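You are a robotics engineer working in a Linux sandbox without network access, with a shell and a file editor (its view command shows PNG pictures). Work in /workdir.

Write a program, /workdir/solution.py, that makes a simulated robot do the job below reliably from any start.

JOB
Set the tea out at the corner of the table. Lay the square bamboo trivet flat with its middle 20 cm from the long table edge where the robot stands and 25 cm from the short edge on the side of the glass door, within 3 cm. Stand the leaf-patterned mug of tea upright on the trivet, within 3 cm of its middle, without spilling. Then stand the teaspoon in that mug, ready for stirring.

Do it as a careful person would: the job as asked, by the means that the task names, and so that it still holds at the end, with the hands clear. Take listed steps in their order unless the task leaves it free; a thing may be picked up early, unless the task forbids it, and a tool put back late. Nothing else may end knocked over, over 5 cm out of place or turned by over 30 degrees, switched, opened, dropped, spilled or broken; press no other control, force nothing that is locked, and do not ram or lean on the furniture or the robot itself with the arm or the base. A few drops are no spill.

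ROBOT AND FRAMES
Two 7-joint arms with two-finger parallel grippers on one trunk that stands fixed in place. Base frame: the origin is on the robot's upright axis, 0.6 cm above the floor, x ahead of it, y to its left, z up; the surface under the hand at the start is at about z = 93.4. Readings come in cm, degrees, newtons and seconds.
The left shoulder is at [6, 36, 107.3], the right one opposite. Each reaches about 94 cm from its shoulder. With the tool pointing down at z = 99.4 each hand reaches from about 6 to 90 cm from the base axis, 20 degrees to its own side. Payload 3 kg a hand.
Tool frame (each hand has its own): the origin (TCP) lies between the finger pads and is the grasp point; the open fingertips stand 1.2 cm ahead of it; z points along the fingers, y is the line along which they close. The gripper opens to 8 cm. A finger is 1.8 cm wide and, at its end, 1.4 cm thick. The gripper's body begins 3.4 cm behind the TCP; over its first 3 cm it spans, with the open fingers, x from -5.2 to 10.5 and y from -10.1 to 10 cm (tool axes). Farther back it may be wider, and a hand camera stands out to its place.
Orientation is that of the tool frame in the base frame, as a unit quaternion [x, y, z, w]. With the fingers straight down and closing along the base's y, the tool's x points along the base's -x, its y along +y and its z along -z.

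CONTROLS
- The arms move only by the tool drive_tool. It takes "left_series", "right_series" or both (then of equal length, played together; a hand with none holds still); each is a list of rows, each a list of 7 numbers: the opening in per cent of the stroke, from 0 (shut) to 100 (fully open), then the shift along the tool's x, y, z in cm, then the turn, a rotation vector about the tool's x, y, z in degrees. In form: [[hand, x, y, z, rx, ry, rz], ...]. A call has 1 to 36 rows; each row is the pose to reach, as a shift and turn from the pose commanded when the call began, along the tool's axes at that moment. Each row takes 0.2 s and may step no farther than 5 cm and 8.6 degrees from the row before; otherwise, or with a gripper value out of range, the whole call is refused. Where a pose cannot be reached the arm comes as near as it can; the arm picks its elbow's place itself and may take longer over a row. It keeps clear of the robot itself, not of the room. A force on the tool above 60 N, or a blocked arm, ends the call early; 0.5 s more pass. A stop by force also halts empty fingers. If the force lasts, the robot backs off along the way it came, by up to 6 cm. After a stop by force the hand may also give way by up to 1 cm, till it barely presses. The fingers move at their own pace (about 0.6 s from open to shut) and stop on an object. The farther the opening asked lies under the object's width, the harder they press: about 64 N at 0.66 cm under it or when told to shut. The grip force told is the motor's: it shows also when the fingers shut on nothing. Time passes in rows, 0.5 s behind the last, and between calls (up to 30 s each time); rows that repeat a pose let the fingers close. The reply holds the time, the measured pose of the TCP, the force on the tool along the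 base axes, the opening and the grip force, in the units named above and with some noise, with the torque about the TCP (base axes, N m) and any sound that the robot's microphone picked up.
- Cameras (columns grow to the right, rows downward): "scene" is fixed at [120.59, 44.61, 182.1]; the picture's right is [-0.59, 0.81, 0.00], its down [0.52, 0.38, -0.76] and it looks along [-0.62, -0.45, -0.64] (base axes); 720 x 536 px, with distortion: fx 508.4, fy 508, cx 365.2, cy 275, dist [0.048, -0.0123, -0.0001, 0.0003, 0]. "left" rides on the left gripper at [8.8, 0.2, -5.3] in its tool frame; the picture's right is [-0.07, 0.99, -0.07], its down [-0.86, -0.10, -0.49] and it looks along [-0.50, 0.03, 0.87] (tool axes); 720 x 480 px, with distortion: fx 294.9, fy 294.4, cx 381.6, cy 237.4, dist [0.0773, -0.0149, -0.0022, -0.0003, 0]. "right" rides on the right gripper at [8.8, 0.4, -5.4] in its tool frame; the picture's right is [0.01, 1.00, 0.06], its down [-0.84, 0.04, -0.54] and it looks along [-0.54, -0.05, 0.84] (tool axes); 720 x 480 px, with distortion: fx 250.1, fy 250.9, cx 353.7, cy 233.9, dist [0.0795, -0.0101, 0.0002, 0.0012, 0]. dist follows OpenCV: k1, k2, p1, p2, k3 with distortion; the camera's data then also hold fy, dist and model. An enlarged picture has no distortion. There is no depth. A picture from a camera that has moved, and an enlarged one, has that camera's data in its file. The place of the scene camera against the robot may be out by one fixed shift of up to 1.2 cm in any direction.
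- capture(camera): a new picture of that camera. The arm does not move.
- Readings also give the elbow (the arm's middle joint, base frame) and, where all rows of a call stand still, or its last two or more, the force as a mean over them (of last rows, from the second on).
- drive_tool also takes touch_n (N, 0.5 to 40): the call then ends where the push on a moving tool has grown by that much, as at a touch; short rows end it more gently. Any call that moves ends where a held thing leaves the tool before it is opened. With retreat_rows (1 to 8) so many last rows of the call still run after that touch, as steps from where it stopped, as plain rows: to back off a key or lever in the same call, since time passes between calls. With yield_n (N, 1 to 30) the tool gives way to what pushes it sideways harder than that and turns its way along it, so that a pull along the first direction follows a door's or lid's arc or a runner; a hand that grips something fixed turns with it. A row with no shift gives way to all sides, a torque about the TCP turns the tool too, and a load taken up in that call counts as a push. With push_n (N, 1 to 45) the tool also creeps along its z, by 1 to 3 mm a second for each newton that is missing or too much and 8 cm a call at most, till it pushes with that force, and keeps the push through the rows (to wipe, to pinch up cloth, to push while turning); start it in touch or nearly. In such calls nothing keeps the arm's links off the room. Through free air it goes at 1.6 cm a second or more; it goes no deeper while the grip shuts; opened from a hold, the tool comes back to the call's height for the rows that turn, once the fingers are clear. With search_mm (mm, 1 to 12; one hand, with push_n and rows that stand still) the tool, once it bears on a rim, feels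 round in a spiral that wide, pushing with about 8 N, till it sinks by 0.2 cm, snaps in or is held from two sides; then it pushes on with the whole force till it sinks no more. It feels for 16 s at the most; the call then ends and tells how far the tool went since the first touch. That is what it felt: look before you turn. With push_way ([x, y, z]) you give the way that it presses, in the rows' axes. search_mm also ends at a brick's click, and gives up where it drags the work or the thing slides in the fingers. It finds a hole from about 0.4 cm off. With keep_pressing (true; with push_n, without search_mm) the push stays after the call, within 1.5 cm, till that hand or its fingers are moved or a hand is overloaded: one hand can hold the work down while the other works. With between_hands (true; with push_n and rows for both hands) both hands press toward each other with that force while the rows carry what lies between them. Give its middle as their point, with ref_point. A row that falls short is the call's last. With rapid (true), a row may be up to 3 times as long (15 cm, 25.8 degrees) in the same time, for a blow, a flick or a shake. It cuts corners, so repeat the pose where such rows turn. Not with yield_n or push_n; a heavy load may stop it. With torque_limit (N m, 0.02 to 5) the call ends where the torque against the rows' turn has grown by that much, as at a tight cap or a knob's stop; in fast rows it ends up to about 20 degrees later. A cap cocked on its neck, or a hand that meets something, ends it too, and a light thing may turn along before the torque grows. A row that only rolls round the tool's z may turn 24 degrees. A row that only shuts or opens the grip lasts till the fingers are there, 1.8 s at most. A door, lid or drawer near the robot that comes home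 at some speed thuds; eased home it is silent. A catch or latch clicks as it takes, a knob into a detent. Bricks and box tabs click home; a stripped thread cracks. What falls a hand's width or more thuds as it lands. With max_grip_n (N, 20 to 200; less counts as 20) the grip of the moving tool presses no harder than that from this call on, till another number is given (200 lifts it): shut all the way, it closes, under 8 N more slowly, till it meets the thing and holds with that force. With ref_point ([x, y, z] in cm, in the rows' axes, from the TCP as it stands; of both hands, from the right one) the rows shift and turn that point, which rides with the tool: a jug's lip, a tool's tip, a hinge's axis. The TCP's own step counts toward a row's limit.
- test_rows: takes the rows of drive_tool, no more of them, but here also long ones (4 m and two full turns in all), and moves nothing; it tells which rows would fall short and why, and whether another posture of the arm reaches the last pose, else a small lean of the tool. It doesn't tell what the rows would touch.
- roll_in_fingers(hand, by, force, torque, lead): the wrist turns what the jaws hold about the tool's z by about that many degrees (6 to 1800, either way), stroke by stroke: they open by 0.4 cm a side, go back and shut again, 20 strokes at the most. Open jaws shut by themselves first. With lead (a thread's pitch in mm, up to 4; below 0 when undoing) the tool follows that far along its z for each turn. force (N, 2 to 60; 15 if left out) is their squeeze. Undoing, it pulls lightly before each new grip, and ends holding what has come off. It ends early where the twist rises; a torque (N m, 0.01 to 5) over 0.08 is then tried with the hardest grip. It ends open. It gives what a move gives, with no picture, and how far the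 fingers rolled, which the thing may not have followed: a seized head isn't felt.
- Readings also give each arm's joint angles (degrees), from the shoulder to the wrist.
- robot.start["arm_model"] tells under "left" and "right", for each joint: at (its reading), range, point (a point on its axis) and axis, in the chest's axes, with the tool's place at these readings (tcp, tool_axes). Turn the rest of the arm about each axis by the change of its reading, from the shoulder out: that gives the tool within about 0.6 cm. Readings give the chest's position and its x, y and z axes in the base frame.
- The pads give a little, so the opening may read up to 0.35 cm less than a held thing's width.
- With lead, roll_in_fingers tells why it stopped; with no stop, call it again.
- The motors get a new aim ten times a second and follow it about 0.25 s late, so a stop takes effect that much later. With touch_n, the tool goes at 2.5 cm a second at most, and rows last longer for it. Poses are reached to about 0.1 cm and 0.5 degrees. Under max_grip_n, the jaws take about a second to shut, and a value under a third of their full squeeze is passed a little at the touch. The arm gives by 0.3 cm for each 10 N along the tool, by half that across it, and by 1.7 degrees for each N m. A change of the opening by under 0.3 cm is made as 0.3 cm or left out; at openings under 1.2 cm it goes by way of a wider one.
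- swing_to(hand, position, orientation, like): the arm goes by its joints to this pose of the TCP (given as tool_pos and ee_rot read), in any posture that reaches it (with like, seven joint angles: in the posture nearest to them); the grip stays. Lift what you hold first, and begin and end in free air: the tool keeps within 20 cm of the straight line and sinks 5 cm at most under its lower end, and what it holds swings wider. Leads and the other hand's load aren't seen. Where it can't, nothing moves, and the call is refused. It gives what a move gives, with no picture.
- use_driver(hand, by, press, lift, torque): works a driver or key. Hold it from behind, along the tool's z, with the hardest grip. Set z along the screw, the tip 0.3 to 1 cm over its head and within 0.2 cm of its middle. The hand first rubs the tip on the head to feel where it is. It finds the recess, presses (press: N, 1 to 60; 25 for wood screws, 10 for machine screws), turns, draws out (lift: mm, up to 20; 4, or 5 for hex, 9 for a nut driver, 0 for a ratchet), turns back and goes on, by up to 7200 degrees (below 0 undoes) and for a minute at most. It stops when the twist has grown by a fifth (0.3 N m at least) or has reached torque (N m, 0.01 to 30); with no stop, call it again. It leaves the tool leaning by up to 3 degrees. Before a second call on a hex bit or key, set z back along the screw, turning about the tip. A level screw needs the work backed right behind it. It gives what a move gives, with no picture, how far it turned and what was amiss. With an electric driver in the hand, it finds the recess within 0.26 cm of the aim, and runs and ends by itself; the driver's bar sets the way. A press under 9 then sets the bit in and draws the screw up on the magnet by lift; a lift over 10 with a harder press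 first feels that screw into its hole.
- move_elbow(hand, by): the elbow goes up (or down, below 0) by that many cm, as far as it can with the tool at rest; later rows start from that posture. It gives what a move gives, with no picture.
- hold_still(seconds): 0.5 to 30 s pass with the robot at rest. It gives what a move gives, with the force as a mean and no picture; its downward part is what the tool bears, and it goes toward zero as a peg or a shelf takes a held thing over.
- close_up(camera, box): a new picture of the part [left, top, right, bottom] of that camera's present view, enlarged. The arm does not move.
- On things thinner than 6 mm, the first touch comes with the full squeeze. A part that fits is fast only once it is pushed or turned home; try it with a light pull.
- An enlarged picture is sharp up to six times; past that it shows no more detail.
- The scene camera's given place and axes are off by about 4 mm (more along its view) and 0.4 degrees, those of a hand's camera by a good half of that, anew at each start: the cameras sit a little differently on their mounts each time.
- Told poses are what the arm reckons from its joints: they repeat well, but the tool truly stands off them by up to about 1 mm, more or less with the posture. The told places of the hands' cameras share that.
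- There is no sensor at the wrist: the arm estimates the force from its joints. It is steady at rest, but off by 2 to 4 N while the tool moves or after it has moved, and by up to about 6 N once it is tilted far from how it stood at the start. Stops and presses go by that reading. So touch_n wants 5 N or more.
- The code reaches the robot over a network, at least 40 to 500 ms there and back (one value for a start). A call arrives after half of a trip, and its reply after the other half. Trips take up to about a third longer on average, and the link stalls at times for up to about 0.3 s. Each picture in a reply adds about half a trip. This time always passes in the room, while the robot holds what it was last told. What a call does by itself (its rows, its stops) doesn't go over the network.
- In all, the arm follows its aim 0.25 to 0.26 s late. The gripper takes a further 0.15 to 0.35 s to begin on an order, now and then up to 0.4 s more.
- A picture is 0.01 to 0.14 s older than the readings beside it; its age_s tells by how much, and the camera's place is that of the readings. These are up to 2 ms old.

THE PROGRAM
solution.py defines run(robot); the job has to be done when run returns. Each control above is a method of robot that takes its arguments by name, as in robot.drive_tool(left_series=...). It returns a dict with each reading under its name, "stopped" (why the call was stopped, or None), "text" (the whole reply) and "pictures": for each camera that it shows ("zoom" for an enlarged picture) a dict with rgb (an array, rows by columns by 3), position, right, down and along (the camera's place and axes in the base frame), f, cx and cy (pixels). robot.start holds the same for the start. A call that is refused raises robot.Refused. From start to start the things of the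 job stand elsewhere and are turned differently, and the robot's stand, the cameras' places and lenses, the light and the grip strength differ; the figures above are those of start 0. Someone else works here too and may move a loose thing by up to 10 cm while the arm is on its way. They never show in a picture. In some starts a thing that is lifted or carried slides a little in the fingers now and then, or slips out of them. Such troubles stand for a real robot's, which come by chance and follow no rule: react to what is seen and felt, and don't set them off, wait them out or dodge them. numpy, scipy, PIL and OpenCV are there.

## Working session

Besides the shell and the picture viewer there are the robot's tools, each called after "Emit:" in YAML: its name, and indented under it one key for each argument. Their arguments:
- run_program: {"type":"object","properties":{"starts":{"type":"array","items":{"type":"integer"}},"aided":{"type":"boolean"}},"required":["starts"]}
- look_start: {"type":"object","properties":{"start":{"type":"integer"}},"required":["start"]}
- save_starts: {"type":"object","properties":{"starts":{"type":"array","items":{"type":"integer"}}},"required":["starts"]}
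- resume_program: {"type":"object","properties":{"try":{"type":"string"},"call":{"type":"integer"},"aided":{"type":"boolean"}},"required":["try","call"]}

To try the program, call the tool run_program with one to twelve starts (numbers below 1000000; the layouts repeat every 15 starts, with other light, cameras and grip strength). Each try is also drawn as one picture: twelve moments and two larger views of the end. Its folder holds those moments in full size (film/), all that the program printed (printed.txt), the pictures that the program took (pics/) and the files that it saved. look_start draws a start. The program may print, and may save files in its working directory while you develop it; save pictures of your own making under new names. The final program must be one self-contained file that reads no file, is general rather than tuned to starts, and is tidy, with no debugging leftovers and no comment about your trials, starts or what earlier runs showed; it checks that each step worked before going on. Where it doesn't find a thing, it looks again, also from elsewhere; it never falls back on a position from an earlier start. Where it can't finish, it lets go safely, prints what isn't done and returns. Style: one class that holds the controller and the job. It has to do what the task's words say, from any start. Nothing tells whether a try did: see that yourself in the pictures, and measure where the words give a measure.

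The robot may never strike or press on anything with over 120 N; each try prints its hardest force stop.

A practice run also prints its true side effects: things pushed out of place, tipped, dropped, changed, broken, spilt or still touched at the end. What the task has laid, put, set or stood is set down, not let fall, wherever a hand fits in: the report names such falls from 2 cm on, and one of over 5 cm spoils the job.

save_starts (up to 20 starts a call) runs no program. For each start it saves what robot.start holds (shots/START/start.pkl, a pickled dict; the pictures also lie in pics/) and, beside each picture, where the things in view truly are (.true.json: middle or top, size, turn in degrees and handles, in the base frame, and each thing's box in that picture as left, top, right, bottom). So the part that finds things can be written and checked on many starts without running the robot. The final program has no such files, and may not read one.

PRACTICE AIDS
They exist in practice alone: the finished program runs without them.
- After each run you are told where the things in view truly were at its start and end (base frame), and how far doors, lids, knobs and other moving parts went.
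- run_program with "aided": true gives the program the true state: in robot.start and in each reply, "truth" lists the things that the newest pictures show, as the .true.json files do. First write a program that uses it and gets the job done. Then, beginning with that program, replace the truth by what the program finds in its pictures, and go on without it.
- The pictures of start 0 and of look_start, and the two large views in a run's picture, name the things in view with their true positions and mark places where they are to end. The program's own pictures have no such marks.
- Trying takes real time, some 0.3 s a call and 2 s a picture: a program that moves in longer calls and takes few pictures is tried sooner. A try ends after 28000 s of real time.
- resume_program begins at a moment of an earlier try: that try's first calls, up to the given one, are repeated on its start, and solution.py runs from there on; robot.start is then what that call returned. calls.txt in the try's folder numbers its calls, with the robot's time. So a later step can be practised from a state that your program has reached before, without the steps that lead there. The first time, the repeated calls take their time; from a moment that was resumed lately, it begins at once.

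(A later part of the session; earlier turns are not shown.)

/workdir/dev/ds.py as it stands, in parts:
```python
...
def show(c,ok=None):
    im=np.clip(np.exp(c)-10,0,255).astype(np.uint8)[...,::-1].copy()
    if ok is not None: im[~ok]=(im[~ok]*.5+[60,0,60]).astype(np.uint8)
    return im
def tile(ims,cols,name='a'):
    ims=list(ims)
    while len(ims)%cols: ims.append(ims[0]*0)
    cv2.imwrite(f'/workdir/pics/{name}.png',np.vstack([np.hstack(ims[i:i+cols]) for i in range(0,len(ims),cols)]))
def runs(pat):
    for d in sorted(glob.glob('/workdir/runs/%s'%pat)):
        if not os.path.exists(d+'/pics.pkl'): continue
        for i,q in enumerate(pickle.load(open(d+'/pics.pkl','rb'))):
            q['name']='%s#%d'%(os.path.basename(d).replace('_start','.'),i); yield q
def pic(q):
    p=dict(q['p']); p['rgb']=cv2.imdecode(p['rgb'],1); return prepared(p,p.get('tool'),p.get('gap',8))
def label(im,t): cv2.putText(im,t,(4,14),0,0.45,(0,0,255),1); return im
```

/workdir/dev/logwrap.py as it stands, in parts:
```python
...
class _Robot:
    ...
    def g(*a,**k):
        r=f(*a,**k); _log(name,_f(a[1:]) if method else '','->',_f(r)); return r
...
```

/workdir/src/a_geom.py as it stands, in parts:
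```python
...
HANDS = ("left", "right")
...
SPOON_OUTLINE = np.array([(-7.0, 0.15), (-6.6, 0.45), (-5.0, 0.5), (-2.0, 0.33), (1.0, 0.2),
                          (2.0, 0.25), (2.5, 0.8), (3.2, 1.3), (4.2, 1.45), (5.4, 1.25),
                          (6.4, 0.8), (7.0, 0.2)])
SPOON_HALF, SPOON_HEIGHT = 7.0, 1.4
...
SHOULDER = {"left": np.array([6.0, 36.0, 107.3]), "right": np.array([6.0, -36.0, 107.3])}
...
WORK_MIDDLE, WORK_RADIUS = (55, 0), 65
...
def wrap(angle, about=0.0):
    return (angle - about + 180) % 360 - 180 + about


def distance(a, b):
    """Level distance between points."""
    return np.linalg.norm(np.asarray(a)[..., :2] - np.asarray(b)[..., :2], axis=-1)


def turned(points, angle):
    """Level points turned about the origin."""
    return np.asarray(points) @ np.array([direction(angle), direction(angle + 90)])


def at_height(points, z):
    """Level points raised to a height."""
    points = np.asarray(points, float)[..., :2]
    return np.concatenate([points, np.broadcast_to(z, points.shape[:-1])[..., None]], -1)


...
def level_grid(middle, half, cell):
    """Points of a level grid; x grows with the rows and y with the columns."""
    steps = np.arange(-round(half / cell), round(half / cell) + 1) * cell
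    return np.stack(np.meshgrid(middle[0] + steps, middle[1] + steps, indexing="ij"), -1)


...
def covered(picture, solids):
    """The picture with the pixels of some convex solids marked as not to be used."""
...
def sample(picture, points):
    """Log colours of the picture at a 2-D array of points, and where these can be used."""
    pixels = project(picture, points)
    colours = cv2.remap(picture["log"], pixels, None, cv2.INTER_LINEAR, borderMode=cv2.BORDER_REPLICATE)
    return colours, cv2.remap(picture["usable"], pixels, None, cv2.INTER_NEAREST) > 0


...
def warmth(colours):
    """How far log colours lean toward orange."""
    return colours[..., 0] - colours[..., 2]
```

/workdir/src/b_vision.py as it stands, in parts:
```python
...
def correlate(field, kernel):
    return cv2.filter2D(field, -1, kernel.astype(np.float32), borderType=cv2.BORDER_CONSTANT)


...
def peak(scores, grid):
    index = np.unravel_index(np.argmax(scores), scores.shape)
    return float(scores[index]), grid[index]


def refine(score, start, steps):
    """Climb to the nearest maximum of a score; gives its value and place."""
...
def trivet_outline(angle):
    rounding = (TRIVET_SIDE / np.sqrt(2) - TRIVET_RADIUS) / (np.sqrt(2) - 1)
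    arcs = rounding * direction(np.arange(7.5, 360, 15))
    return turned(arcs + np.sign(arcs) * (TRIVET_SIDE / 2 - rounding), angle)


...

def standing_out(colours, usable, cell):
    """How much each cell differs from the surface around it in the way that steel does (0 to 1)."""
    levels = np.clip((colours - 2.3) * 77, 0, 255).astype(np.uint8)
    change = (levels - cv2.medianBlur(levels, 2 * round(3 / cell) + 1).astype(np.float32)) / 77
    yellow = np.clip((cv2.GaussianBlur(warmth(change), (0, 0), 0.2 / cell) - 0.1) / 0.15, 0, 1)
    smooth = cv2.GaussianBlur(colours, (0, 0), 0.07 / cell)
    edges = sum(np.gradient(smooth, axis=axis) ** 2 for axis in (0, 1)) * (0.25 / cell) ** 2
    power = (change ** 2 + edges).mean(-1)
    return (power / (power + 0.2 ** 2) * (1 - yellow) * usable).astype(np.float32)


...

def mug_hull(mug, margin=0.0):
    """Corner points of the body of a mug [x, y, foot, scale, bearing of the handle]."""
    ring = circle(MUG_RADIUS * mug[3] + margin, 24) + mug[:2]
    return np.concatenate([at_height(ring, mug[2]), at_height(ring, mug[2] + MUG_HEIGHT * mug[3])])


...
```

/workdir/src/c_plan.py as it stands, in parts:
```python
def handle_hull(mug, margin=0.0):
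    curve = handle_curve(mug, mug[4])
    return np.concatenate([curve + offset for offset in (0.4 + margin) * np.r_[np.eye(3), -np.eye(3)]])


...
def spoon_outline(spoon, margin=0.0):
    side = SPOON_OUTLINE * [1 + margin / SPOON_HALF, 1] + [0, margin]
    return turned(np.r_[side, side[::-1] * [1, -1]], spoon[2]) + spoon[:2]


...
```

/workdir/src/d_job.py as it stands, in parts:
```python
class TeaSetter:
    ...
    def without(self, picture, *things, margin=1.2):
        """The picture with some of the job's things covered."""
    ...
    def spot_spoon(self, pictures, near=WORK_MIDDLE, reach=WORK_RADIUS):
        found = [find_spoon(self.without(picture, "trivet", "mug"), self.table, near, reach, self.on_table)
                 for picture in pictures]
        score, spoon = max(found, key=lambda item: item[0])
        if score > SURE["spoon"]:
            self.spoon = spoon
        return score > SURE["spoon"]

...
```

View /workdir/pics/a.png

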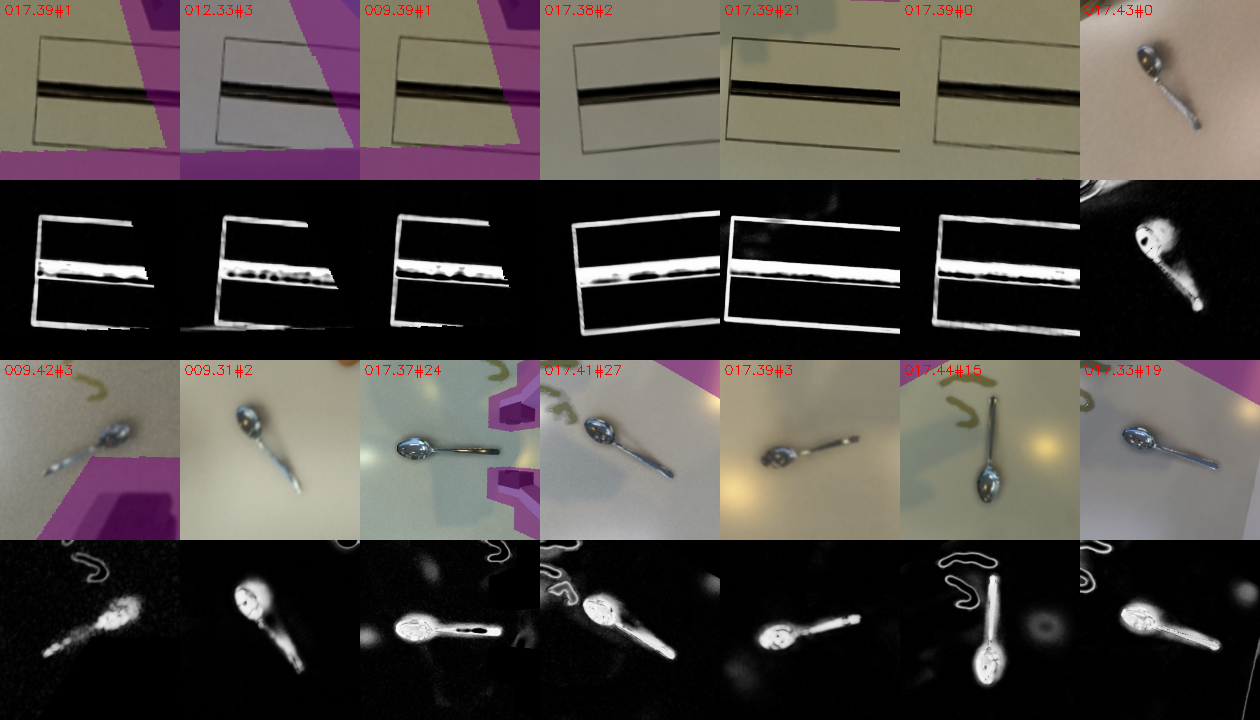

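```bash
cd /workdir && python3 - <<'E'
p='src/b_vision.py'; s=open(p).read()
a=s.index('def standing_out'); b=s.index('def mug_hull')
s=s[:a]+'''def standing_out(colours, cell):
    """How much each cell differs from the surface around it in the way that steel does (0 to 1)."""
    levels = np.clip((colours - 2.3) * 77, 0, 255).astype(np.uint8)
    change = (levels - cv2.medianBlur(levels, 2 * round(3 / cell) + 1).astype(np.float32)) / 77
    yellow = np.clip((cv2.GaussianBlur(warmth(change), (0, 0), 0.2 / cell) - 0.1) / 0.15, 0, 1)
    smooth = cv2.GaussianBlur(colours, (0, 0), 0.07 / cell)
    edges = sum(np.gradient(smooth, axis=axis) ** 2 for axis in (0, 1)) * (0.25 / cell) ** 2
    power = (change ** 2 + edges).mean(-1)
    return (power / (power + 0.2 ** 2) * (1 - yellow)).astype(np.float32)


def steel_maps(pictures, points, cell):
    """For each picture, what stands out on a level grid; hidden cells are filled in from the others."""
    colours, usable = zip(*(sample(picture, points) for picture in pictures))
    maps = np.array([standing_out(layer, cell) for layer in colours]) * usable
    return np.where(usable, maps, maps.max(0))


def spoon_probes():
    """Points on and around a spoon, and their weights in the tests of its sides and of its two ends."""
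    def band(begin, end, shares=(-0.8, -0.4, 0, 0.4, 0.8), gaps=(0,)):
        along = np.arange(begin, end, 0.2)
        width = np.interp(along, *SPOON_OUTLINE.T)
        return np.concatenate([np.c_[along, width * share + np.sign(share) * gap]
                               for share, gap in product(shares, gaps)])

    beyond = level_grid((SPOON_HALF + 2, 0), 1.6, 0.2).reshape(-1, 2)
    tests = [(band(*part), band(*part, (-1, 1), (0.35, 0.7, 1.1)), 1)
             for part in [(-6.8, -2.5), (-2.4, 2.5), (2.6, 6.9)]]
    tests += [(band(-6.8, -4.5), -beyond, 2), (band(4.6, 6.9), beyond, 2)]
    weights = [np.r_[np.full(len(on), 1 / len(on)), np.full(len(off), -weight / len(off))] for on, off, weight in tests]
    return np.concatenate([np.r_[on, off] for on, off, _ in tests]), linalg.block_diag(*weights)


def find_spoon(pictures, height, near, reach, allowed):
    """Score and [x, y, bearing of the bowl] of the best spoon that lies at this height."""
    points, weights = spoon_probes()
    height, cell, fine_cell = height + SPOON_HEIGHT / 2, 0.2, 0.08
    grid = level_grid(near, reach + 11, cell)
    places = grid[::2, ::2]
    allowed = allowed(places) & (distance(places, near) < reach)

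    def guess_at(field, angle):
        cells = tuple((np.round(turned(points, angle) / (2 * cell)).astype(int) + 27).T)
        scores = allowed.astype(np.float32)
        for test in weights:
            kernel = np.zeros((55, 55))
            np.add.at(kernel, cells, test)
            scores *= np.maximum(correlate(field, kernel), 0)
        value, place = peak(scores, places)
        return value, *place, angle

    def fitted(number, guess):
        patch = level_grid(guess, 13, fine_cell)
        field = steel_maps(pictures, at_height(patch, height), fine_cell)[number]

        def score(v):
            values = ndimage.map_coordinates(field, (turned(points, v[2]) + v[:2] - patch[0, 0]).T / fine_cell, order=1)
            return np.maximum(weights @ values, 0).prod() ** (1 / len(weights))

        return refine(score, guess, [0.2, 0.2, 2.0])

    found = []
    for number, steel in enumerate(steel_maps(pictures, at_height(grid, height), cell)):
        coarse = cv2.GaussianBlur(steel, (0, 0), 1.0)[::2, ::2].copy()
        found.append(fitted(number, max(guess_at(coarse, angle) for angle in range(0, 360, 8))[1:]))
    return max(found, key=lambda item: item[0])


'''+s[b:]
open(p,'w').write(s)
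p='src/d_job.py'; s=open(p).read()
s=s.replace('''        found = [find_spoon(self.without(picture, "trivet", "mug"), self.table, near, reach, self.on_table)
                 for picture in pictures]
        score, spoon = max(found, key=lambda item: item[0])
''','''        pictures = [self.without(picture, "trivet", "mug") for picture in pictures]
        score, spoon = find_spoon(pictures, self.table, near, reach, self.on_table)
''')
open(p,'w').write(s)
E
cat > dev/e3.py <<'E'
# spoon scores: true vs best false, on all run pictures
from ds import *
exec(open('/workdir/src/c_plan.py').read())
from multiprocessing import Pool
cv2.setNumThreads(1)
def job(d):
    out=[]; Q=list(runs(os.path.basename(d))); co=Q[-1]['belief']['corner']; T={}; done=set()
    for q in Q[::-1]: T.update(q['T'])
    ok=lambda g:(turned(g[...,:2]-co[:2],-co[2]).min(-1)>0.5)&(np.minimum(*(distance(g,SHOULDER[h]) for h in HANDS))<102)
    for i,q in enumerate(Q):
        T.update(q['T'])
        if q['cam']=='scene': continue
        w=q['who']; wide=i==3
        close=(w[-1]=='still_there' and 'pick_spoon' in w) or (w[-1]=='close_views' and distance(q['p']['position'],q['belief']['spoon'])<22 and w[-3] in('shift_spoon','stand_spoon'))
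        if not(wide or close) or T['teaspoon'][2]>q['table']+3: continue
        key=tuple((np.r_[q['p']['position'],T['teaspoon'][:2]]/3).round())
        if key in done: continue
        done.add(key)
        z=q['table']; m=np.r_[T['mug'][:2],T['mug'][5],1,T['mug'][3]+180]; sp=T['teaspoon'][[0,1,3]]
        P=[covered(pic(x),[mug_hull(m,1.2),handle_hull(m,1.2),at_height(trivet_outline(T['trivet'][3]+2)*1.2+T['trivet'][:2],z)]) for x in (Q[:4] if wide else [q])]
        vis=max(sample(p,at_height(spoon_outline(sp),z+.7)[None])[1].mean() for p in P)
        s,v=find_spoon(P,z,sp,6,ok) if vis>0.85 else (None,sp)
        f,fv=find_spoon([covered(p,[at_height(spoon_outline(sp,2.5),z+.7)]) for p in P],z,*((WORK_MIDDLE,WORK_RADIUS) if wide else (q['belief']['spoon'],25)),ok)
        out.append((q['name'],w[-1],s,turned(v[:2]-sp[:2],-sp[2]),wrap(v[2]-sp[2]),f,fv))
    return out
if __name__=='__main__':
    D={d.split('start')[-1]:d for pat in sys.argv[1:] for d in sorted(glob.glob('/workdir/runs/%s_*'%pat))}
    R=sum(Pool(2).map(job,list(D.values())),[])
    for w in('overview','close_views','still_there'):
        r=[x for x in R if x[1]==w]; t=[x for x in r if x[2] is not None]
        print(w,len(t),'true pct',np.percentile([x[2] for x in t],[0,5,25,50]).round(2),[(x[0],round(x[2],2)) for x in sorted(t,key=lambda x:x[2])[:5]])
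        e=np.array([[*x[3],x[4]] for x in t]); print('  err mean',e.mean(0).round(2),'p90',np.percentile(abs(e),90,0).round(2),'max',abs(e).max(0).round(2),[t[i][0] for i in abs(e).argmax(0)])
        print('  false',[(x[0],round(x[5],2),x[6][:2].round().tolist()) for x in sorted(r,key=lambda x:-x[5])[:6]])
E
cd dev && export OMP_NUM_THREADS=1 OPENBLAS_NUM_THREADS=1 && time python3 e3.py 012 017 2>&1 | sed 's/np.float64//g'; cat plansim.py
```

```text
overview 15 true pct [0.59 0.59 0.65 0.68] [('017.38#3', (0.59)), ('017.41#3', (0.59)), ('017.44#3', (0.63)), ('017.43#3', (0.65)), ('017.33#3', (0.66))]
  err mean [ 0.15 -0.2  -0.85] p90 [0.77 0.54 4.24] max [0.92 1.24 4.85] ['017.31#3', '017.44#3', '017.30#3']
  false [('017.44#3', (0.51), [99.0, 41.0]), ('017.30#3', (0.48), [75.0, 50.0]), ('017.39#3', (0.47), [96.0, 41.0]), ('017.33#3', (0.47), [88.0, 53.0]), ('017.38#3', (0.45), [72.0, 51.0]), ('012.35#3', (0.43), [86.0, 48.0])]
close_views 38 true pct [0.58 0.63 0.65 0.68] [('017.41#27', (0.58)), ('017.41#23', (0.59)), ('012.35#8', (0.63)), ('017.40#25', (0.64)), ('017.33#16', (0.65))]
  err mean [ 0.19 -0.03  0.54] p90 [0.43 0.23 3.73] max [0.96 0.35 4.38] ['017.43#20', '017.30#25', '017.41#27']
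  false [('017.39#21', (0.47), [96.0, 42.0]), ('017.37#5', (0.31), [19.0, -16.0]), ('012.35#9', (0.31), [20.0, -2.0]), ('012.35#5', (0.31), [20.0, -1.0]), ('012.35#14', (0.3), [20.0, -0.0]), ('017.38#14', (0.26), [71.0, -48.0])]
still_there 28 true pct [0.57 0.61 0.67 0.71] [('017.37#24', (0.57)), ('017.41#29', (0.61)), ('017.38#34', (0.61)), ('017.33#17', (0.66)), ('017.40#26', (0.67))]
  err mean [ 0.19 -0.01  0.21] p90 [0.49 0.23 1.29] max [0.68 0.26 2.18] ['017.40#6', '012.36#23', '012.35#12']
  false [('017.38#12', (0.37), [22.0, -4.0]), ('017.37#6', (0.27), [20.0, -16.0]), ('012.36#23', (0.19), [48.0, 14.0]), ('017.38#6', (0.18), [21.0, 3.0]), ('017.42#23', (0.17), [47.0, -7.0]), ('017.33#21', (0.16), [55.0, 10.0])]
import sys,pickle,time,glob,traceback,collections
for f in sorted(glob.glob('/workdir/src/[a-d]_*.py')): exec(compile(open(f).read(),f,'exec'))
import os
np.set_printoptions(precision=1,suppress=True,linewidth=200)
if not os.path.exists('/workdir/dev/layouts.pkl'):
    import ds
    L=[]
    for s in range(15):
        V,t=ds.load(s); j=TeaSetter.__new__(TeaSetter); j.table=t['z']; j.corner=np.r_[t['goal']-turned([20,25],t['a']),t['a']]
        j.trivet=np.r_[t['trivet'],t['tyaw']]; j.mug=np.r_[t['mug'],t['z'],1,t['handle']]; j.spoon=np.r_[t['spoon'],t['syaw']]
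        j.clutter=find_clutter([j.without(V[k],'trivet','mug','spoon') for k in V if k.startswith(('far','near'))],j.table,(55,0),j.on_table)
        L.append({**j.__dict__,'napkin':t['napkin']})
    pickle.dump(L,open('/workdir/dev/layouts.pkl','wb'))
L=pickle.load(open('/workdir/dev/layouts.pkl','rb'))
class Sim(TeaSetter):
    def __init__(s,l): s.__dict__.update({k:np.copy(v) if isinstance(v,np.ndarray) else v for k,v in l.items()}); s.ev=[]
    def can_follow(s,h,p): return all(in_reach(h,q,-1) for q in subdivide(list(p),3,10))
    def inspect(s,thing):
        h,sp=CLOSE_VIEW[thing]
        if all(view_pose(k,at_height(getattr(s,thing),s.table+h),sp,s.table+20) is None for k in HANDS): raise RuntimeError('no view '+thing)
    def slide_trivet(s,route,force):
        h,p=s.plan_slide(route); s.trivet[:2]=p[-1,:2]
        nap=subdivide([*s.napkin[:,:2],s.napkin[0,:2]],0.5); g=clearance(p[:,:2],nap,s.trivet[2])-7.9
        s.ev.append('T%s%d/%d%s%s'%(h[0],len(p),len(route),'p%d'%p[0,4] if p[0,4] else '','!nap%.1f'%g.min() if g.min()<min(0.5,g[0]-.1) else ''))
    def plan_carry(s,route):
        r=super().plan_carry(route)
        if r: s.mug[:2]=route[-1]; s.mug[4]+=r[2]; s.mug[2]=s.table+0.8*(s.off_trivet(route[-1])<1); s.ev.append('M%s%dp%d'%(r[0][0],len(route),r[1][2]))
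        return r
    def travel(s,*a): return False
    def shift_spoon(s,lane):
        h,hold,sp,drop=s.plan_shift(lane); s.ev.append('S%s%s'%(h[0],str(hold).replace(' ',''))); s.spoon=sp+np.random.randn(3)*[.3,.3,2]
    def stand_spoon(s):
        for _ in range(4):
            p=s.plan_dip()
            if p: s.ev.append('D%s%d'%(p[0][0],p[1])); return
            s.shift_spoon(s.trivet[None,:2])
        raise RuntimeError('spoon loop')
def free(j,thing):
    nap=subdivide([*j.napkin[:,:2],j.napkin[0,:2],j.napkin[2,:2]],0.5)
    P={'trivet':np.r_[trivet_outline(j.trivet[2]),circle(7.9)]+j.trivet[:2],'mug':mug_surface(j.mug)[:,:2],'spoon':spoon_outline(j.spoon)}
    o=np.concatenate([nap]+[v for k,v in P.items() if k!=thing])
    return clearance(P[thing],o).min()>1.5 and j.inland(P[thing]).min()>0 and (thing=='trivet' or j.off_trivet(P[thing]).min()>1)
def shake(j,thing,rng):
    v=getattr(j,thing); o=v[:2].copy()
    for _ in range(50):
        v[:2]=o+rng.uniform(4,10)*direction(rng.uniform(0,360))
        if free(j,thing) and min(distance(v,SHOULDER[h]) for h in HANDS)<88: j.ev.append('%s>%s'%(thing,v[:3])); return
    v[:2]=o
if __name__=='__main__':
  for k in range(int(sys.argv[1]),int(sys.argv[2])):
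    rng=np.random.default_rng(k); np.random.seed(k); j=Sim(L[k%15]); w=[None,'trivet','mug','spoon'][0 if k<15 else 1+(k//15)%3]; t0=time.time(); bad=False
    try:
        if w=='trivet' or (w and rng.random()<.3): shake(j,w,rng); w=None
        j.lay_trivet()
        if w=='mug': shake(j,w,rng)
        j.stand_mug()
        if w=='spoon': shake(j,w,rng)
        j.stand_spoon()
    except RuntimeError as e: j.ev.append('FAIL '+str(e)); bad=True
    if k<15 or bad or len(j.ev)>7 or '!' in ''.join(j.ev): print(k,k%15,'%.0fs'%(time.time()-t0),' '.join(j.ev),flush=True)
real	1m45.508s
user	3m7.067s
sys	0m1.897s
```

```bash
cd /workdir && python3 - <<'E'
p='src/b_vision.py'; s=open(p).read()
s=s.replace('''    tests = [(band(*part), band(*part, (-1, 1), (0.35, 0.7, 1.1)), 1)
             for part in [(-6.8, -2.5), (-2.4, 2.5), (2.6, 6.9)]]
''','''    tests = [(band(*part), band(*part, (-1, 1), (0.35, 0.7, 1.1)), 1)
             for part in [(-6.8, -2.5), (-2.4, 2.5), (2.6, 6.9)]]
    tests += [(band(3.2, 5.9, (0.65 * side, 0.85 * side)), band(-2.0, 1.1, (-1, 1), (1.1, 1.5)), 1) for side in (-1, 1)]
''').replace("in the tests of its sides and of its two ends","in the tests of its sides, its bowl's flanks and its ends")
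open(p,'w').write(s)
E
cd dev && export OMP_NUM_THREADS=1 OPENBLAS_NUM_THREADS=1 && time python3 e3.py 012 017 2>&1 | sed 's/np.float64//g'
```

```text
overview 15 true pct [0.64 0.65 0.7  0.73] [('017.38#3', (0.64)), ('017.41#3', (0.65)), ('017.44#3', (0.67)), ('017.43#3', (0.7)), ('017.33#3', (0.7))]
  err mean [ 0.24 -0.21 -0.92] p90 [0.84 0.54 3.62] max [0.93 1.09 4.6 ] ['017.44#3', '017.44#3', '017.30#3']
  false [('017.33#3', (0.48), [94.0, 52.0]), ('017.43#3', (0.38), [31.0, 35.0]), ('012.32#3', (0.34), [68.0, -23.0]), ('017.39#3', (0.34), [96.0, 40.0]), ('017.38#3', (0.34), [73.0, 49.0]), ('017.42#3', (0.33), [25.0, -45.0])]
close_views 38 true pct [0.63 0.67 0.7  0.71] [('017.41#27', (0.63)), ('017.41#23', (0.65)), ('017.31#16', (0.68)), ('012.35#15', (0.68)), ('017.40#25', (0.68))]
  err mean [ 0.19 -0.05  0.34] p90 [0.44 0.27 3.19] max [0.96 0.37 3.97] ['017.43#20', '017.30#25', '012.35#14']
  false [('017.39#21', (0.3), [83.0, 41.0]), ('012.35#8', (0.26), [19.0, -4.0]), ('017.34#12', (0.21), [58.0, -28.0]), ('017.34#9', (0.21), [58.0, -28.0]), ('012.35#20', (0.2), [64.0, -49.0]), ('017.31#20', (0.17), [55.0, 8.0])]
still_there 28 true pct [0.64 0.67 0.71 0.74] [('017.37#24', (0.64)), ('017.41#29', (0.67)), ('017.38#34', (0.67)), ('017.33#17', (0.68)), ('017.38#6', (0.69))]
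  err mean [ 0.2  -0.02  0.01] p90 [0.5  0.21 1.3 ] max [0.69 0.27 1.73] ['017.40#6', '012.36#23', '017.44#16']
  false [('017.38#12', (0.29), [21.0, 7.0]), ('017.42#23', (0.22), [47.0, -7.0]), ('017.33#21', (0.21), [55.0, 10.0]), ('017.37#24', (0.2), [50.0, -19.0]), ('012.36#23', (0.18), [52.0, 14.0]), ('017.31#22', (0.17), [55.0, 2.0])]
real	2m19.160s
user	4m13.874s
sys	0m1.881s
```

```bash
cd /workdir && cat > dev/v4.py <<'E'
from ds import *
ims=[]
for pat in('012_start32','012_start36','017_start30','017_start33','017_start37','017_start41'):
  last=None
  for q in runs(pat):
    if q['who'][-1]=='lined_up':
        for x in(last,q):
            p=pic(x); ims.append(label(cv2.resize(show(p['log'])[60:,170:550],None,fx=.85,fy=.85),x['name']))
    last=q
tile(ims,4)
E
cd dev && python3 v4.py; cd ..; for s in 012_start32 012_start36 017_start30 017_start33 017_start37 017_start41; do grep -B2 -A4 "PIC.* lined_up" runs/$s/log.txt | grep -o "HELD.*foot [-0-9.]*\|STOP.*" | cut -c1-60| tr '\n' '|'; echo; done
```

```text
HELD teaspoon [ 3.4 -0.1  3.3] tilt 67 foot 3.5|HELD teaspoon [ 3.5 -0.1  3.4] tilt 73 foot 12.7|HELD teaspoon [ 3.1 -0.1  3.5] tilt 75 foot 6.7|HELD teaspoon [ 3.2 -0.   3.4] tilt 75 foot 1.3|
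HELD teaspoon [3.4 0.1 3.4] tilt 64 foot 3.3|HELD teaspoon [3.6 0.2 3.4] tilt 73 foot 12.5|HELD teaspoon [3.5 0.2 3.4] tilt 73 foot 6.6|HELD teaspoon [3.5 0.1 3.4] tilt 73 foot 1.2|
HELD teaspoon [3.4 0.1 3.4] tilt 72 foot 10.1|HELD teaspoon [3.5 0.1 3.4] tilt 73 foot 12.5|HELD teaspoon [3.6 0.1 3.4] tilt 73 foot 6.5|HELD teaspoon [3.5 0.  3.5] tilt 72 foot 1.2|
HELD teaspoon [3.4 0.1 3.3] tilt 70 foot 3.7|HELD teaspoon [3.4 0.1 3.4] tilt 73 foot 12.8|HELD teaspoon [3.4 0.  3.4] tilt 73 foot 6.8|HELD teaspoon [3.4 0.  3.4] tilt 73 foot 1.3|
HELD teaspoon [ 3.4 -0.   3.8] tilt 74 foot 3.4|HELD teaspoon [ 3.5 -0.1  3.7] tilt 76 foot 12.2|HELD teaspoon [ 3.4 -0.1  3.8] tilt 76 foot 6.4|HELD teaspoon [ 3.5 -0.   3.6] tilt 75 foot 1.1|
HELD teaspoon [ 3.6 -0.1  3.5] tilt 69 foot 3.4|HELD teaspoon [ 3.4 -0.   3.7] tilt 76 foot 12.2|HELD teaspoon [ 3.4 -0.1  3.6] tilt 75 foot 6.4|HELD teaspoon [ 3.4 -0.1  3.7] tilt 75 foot 1.2|
```

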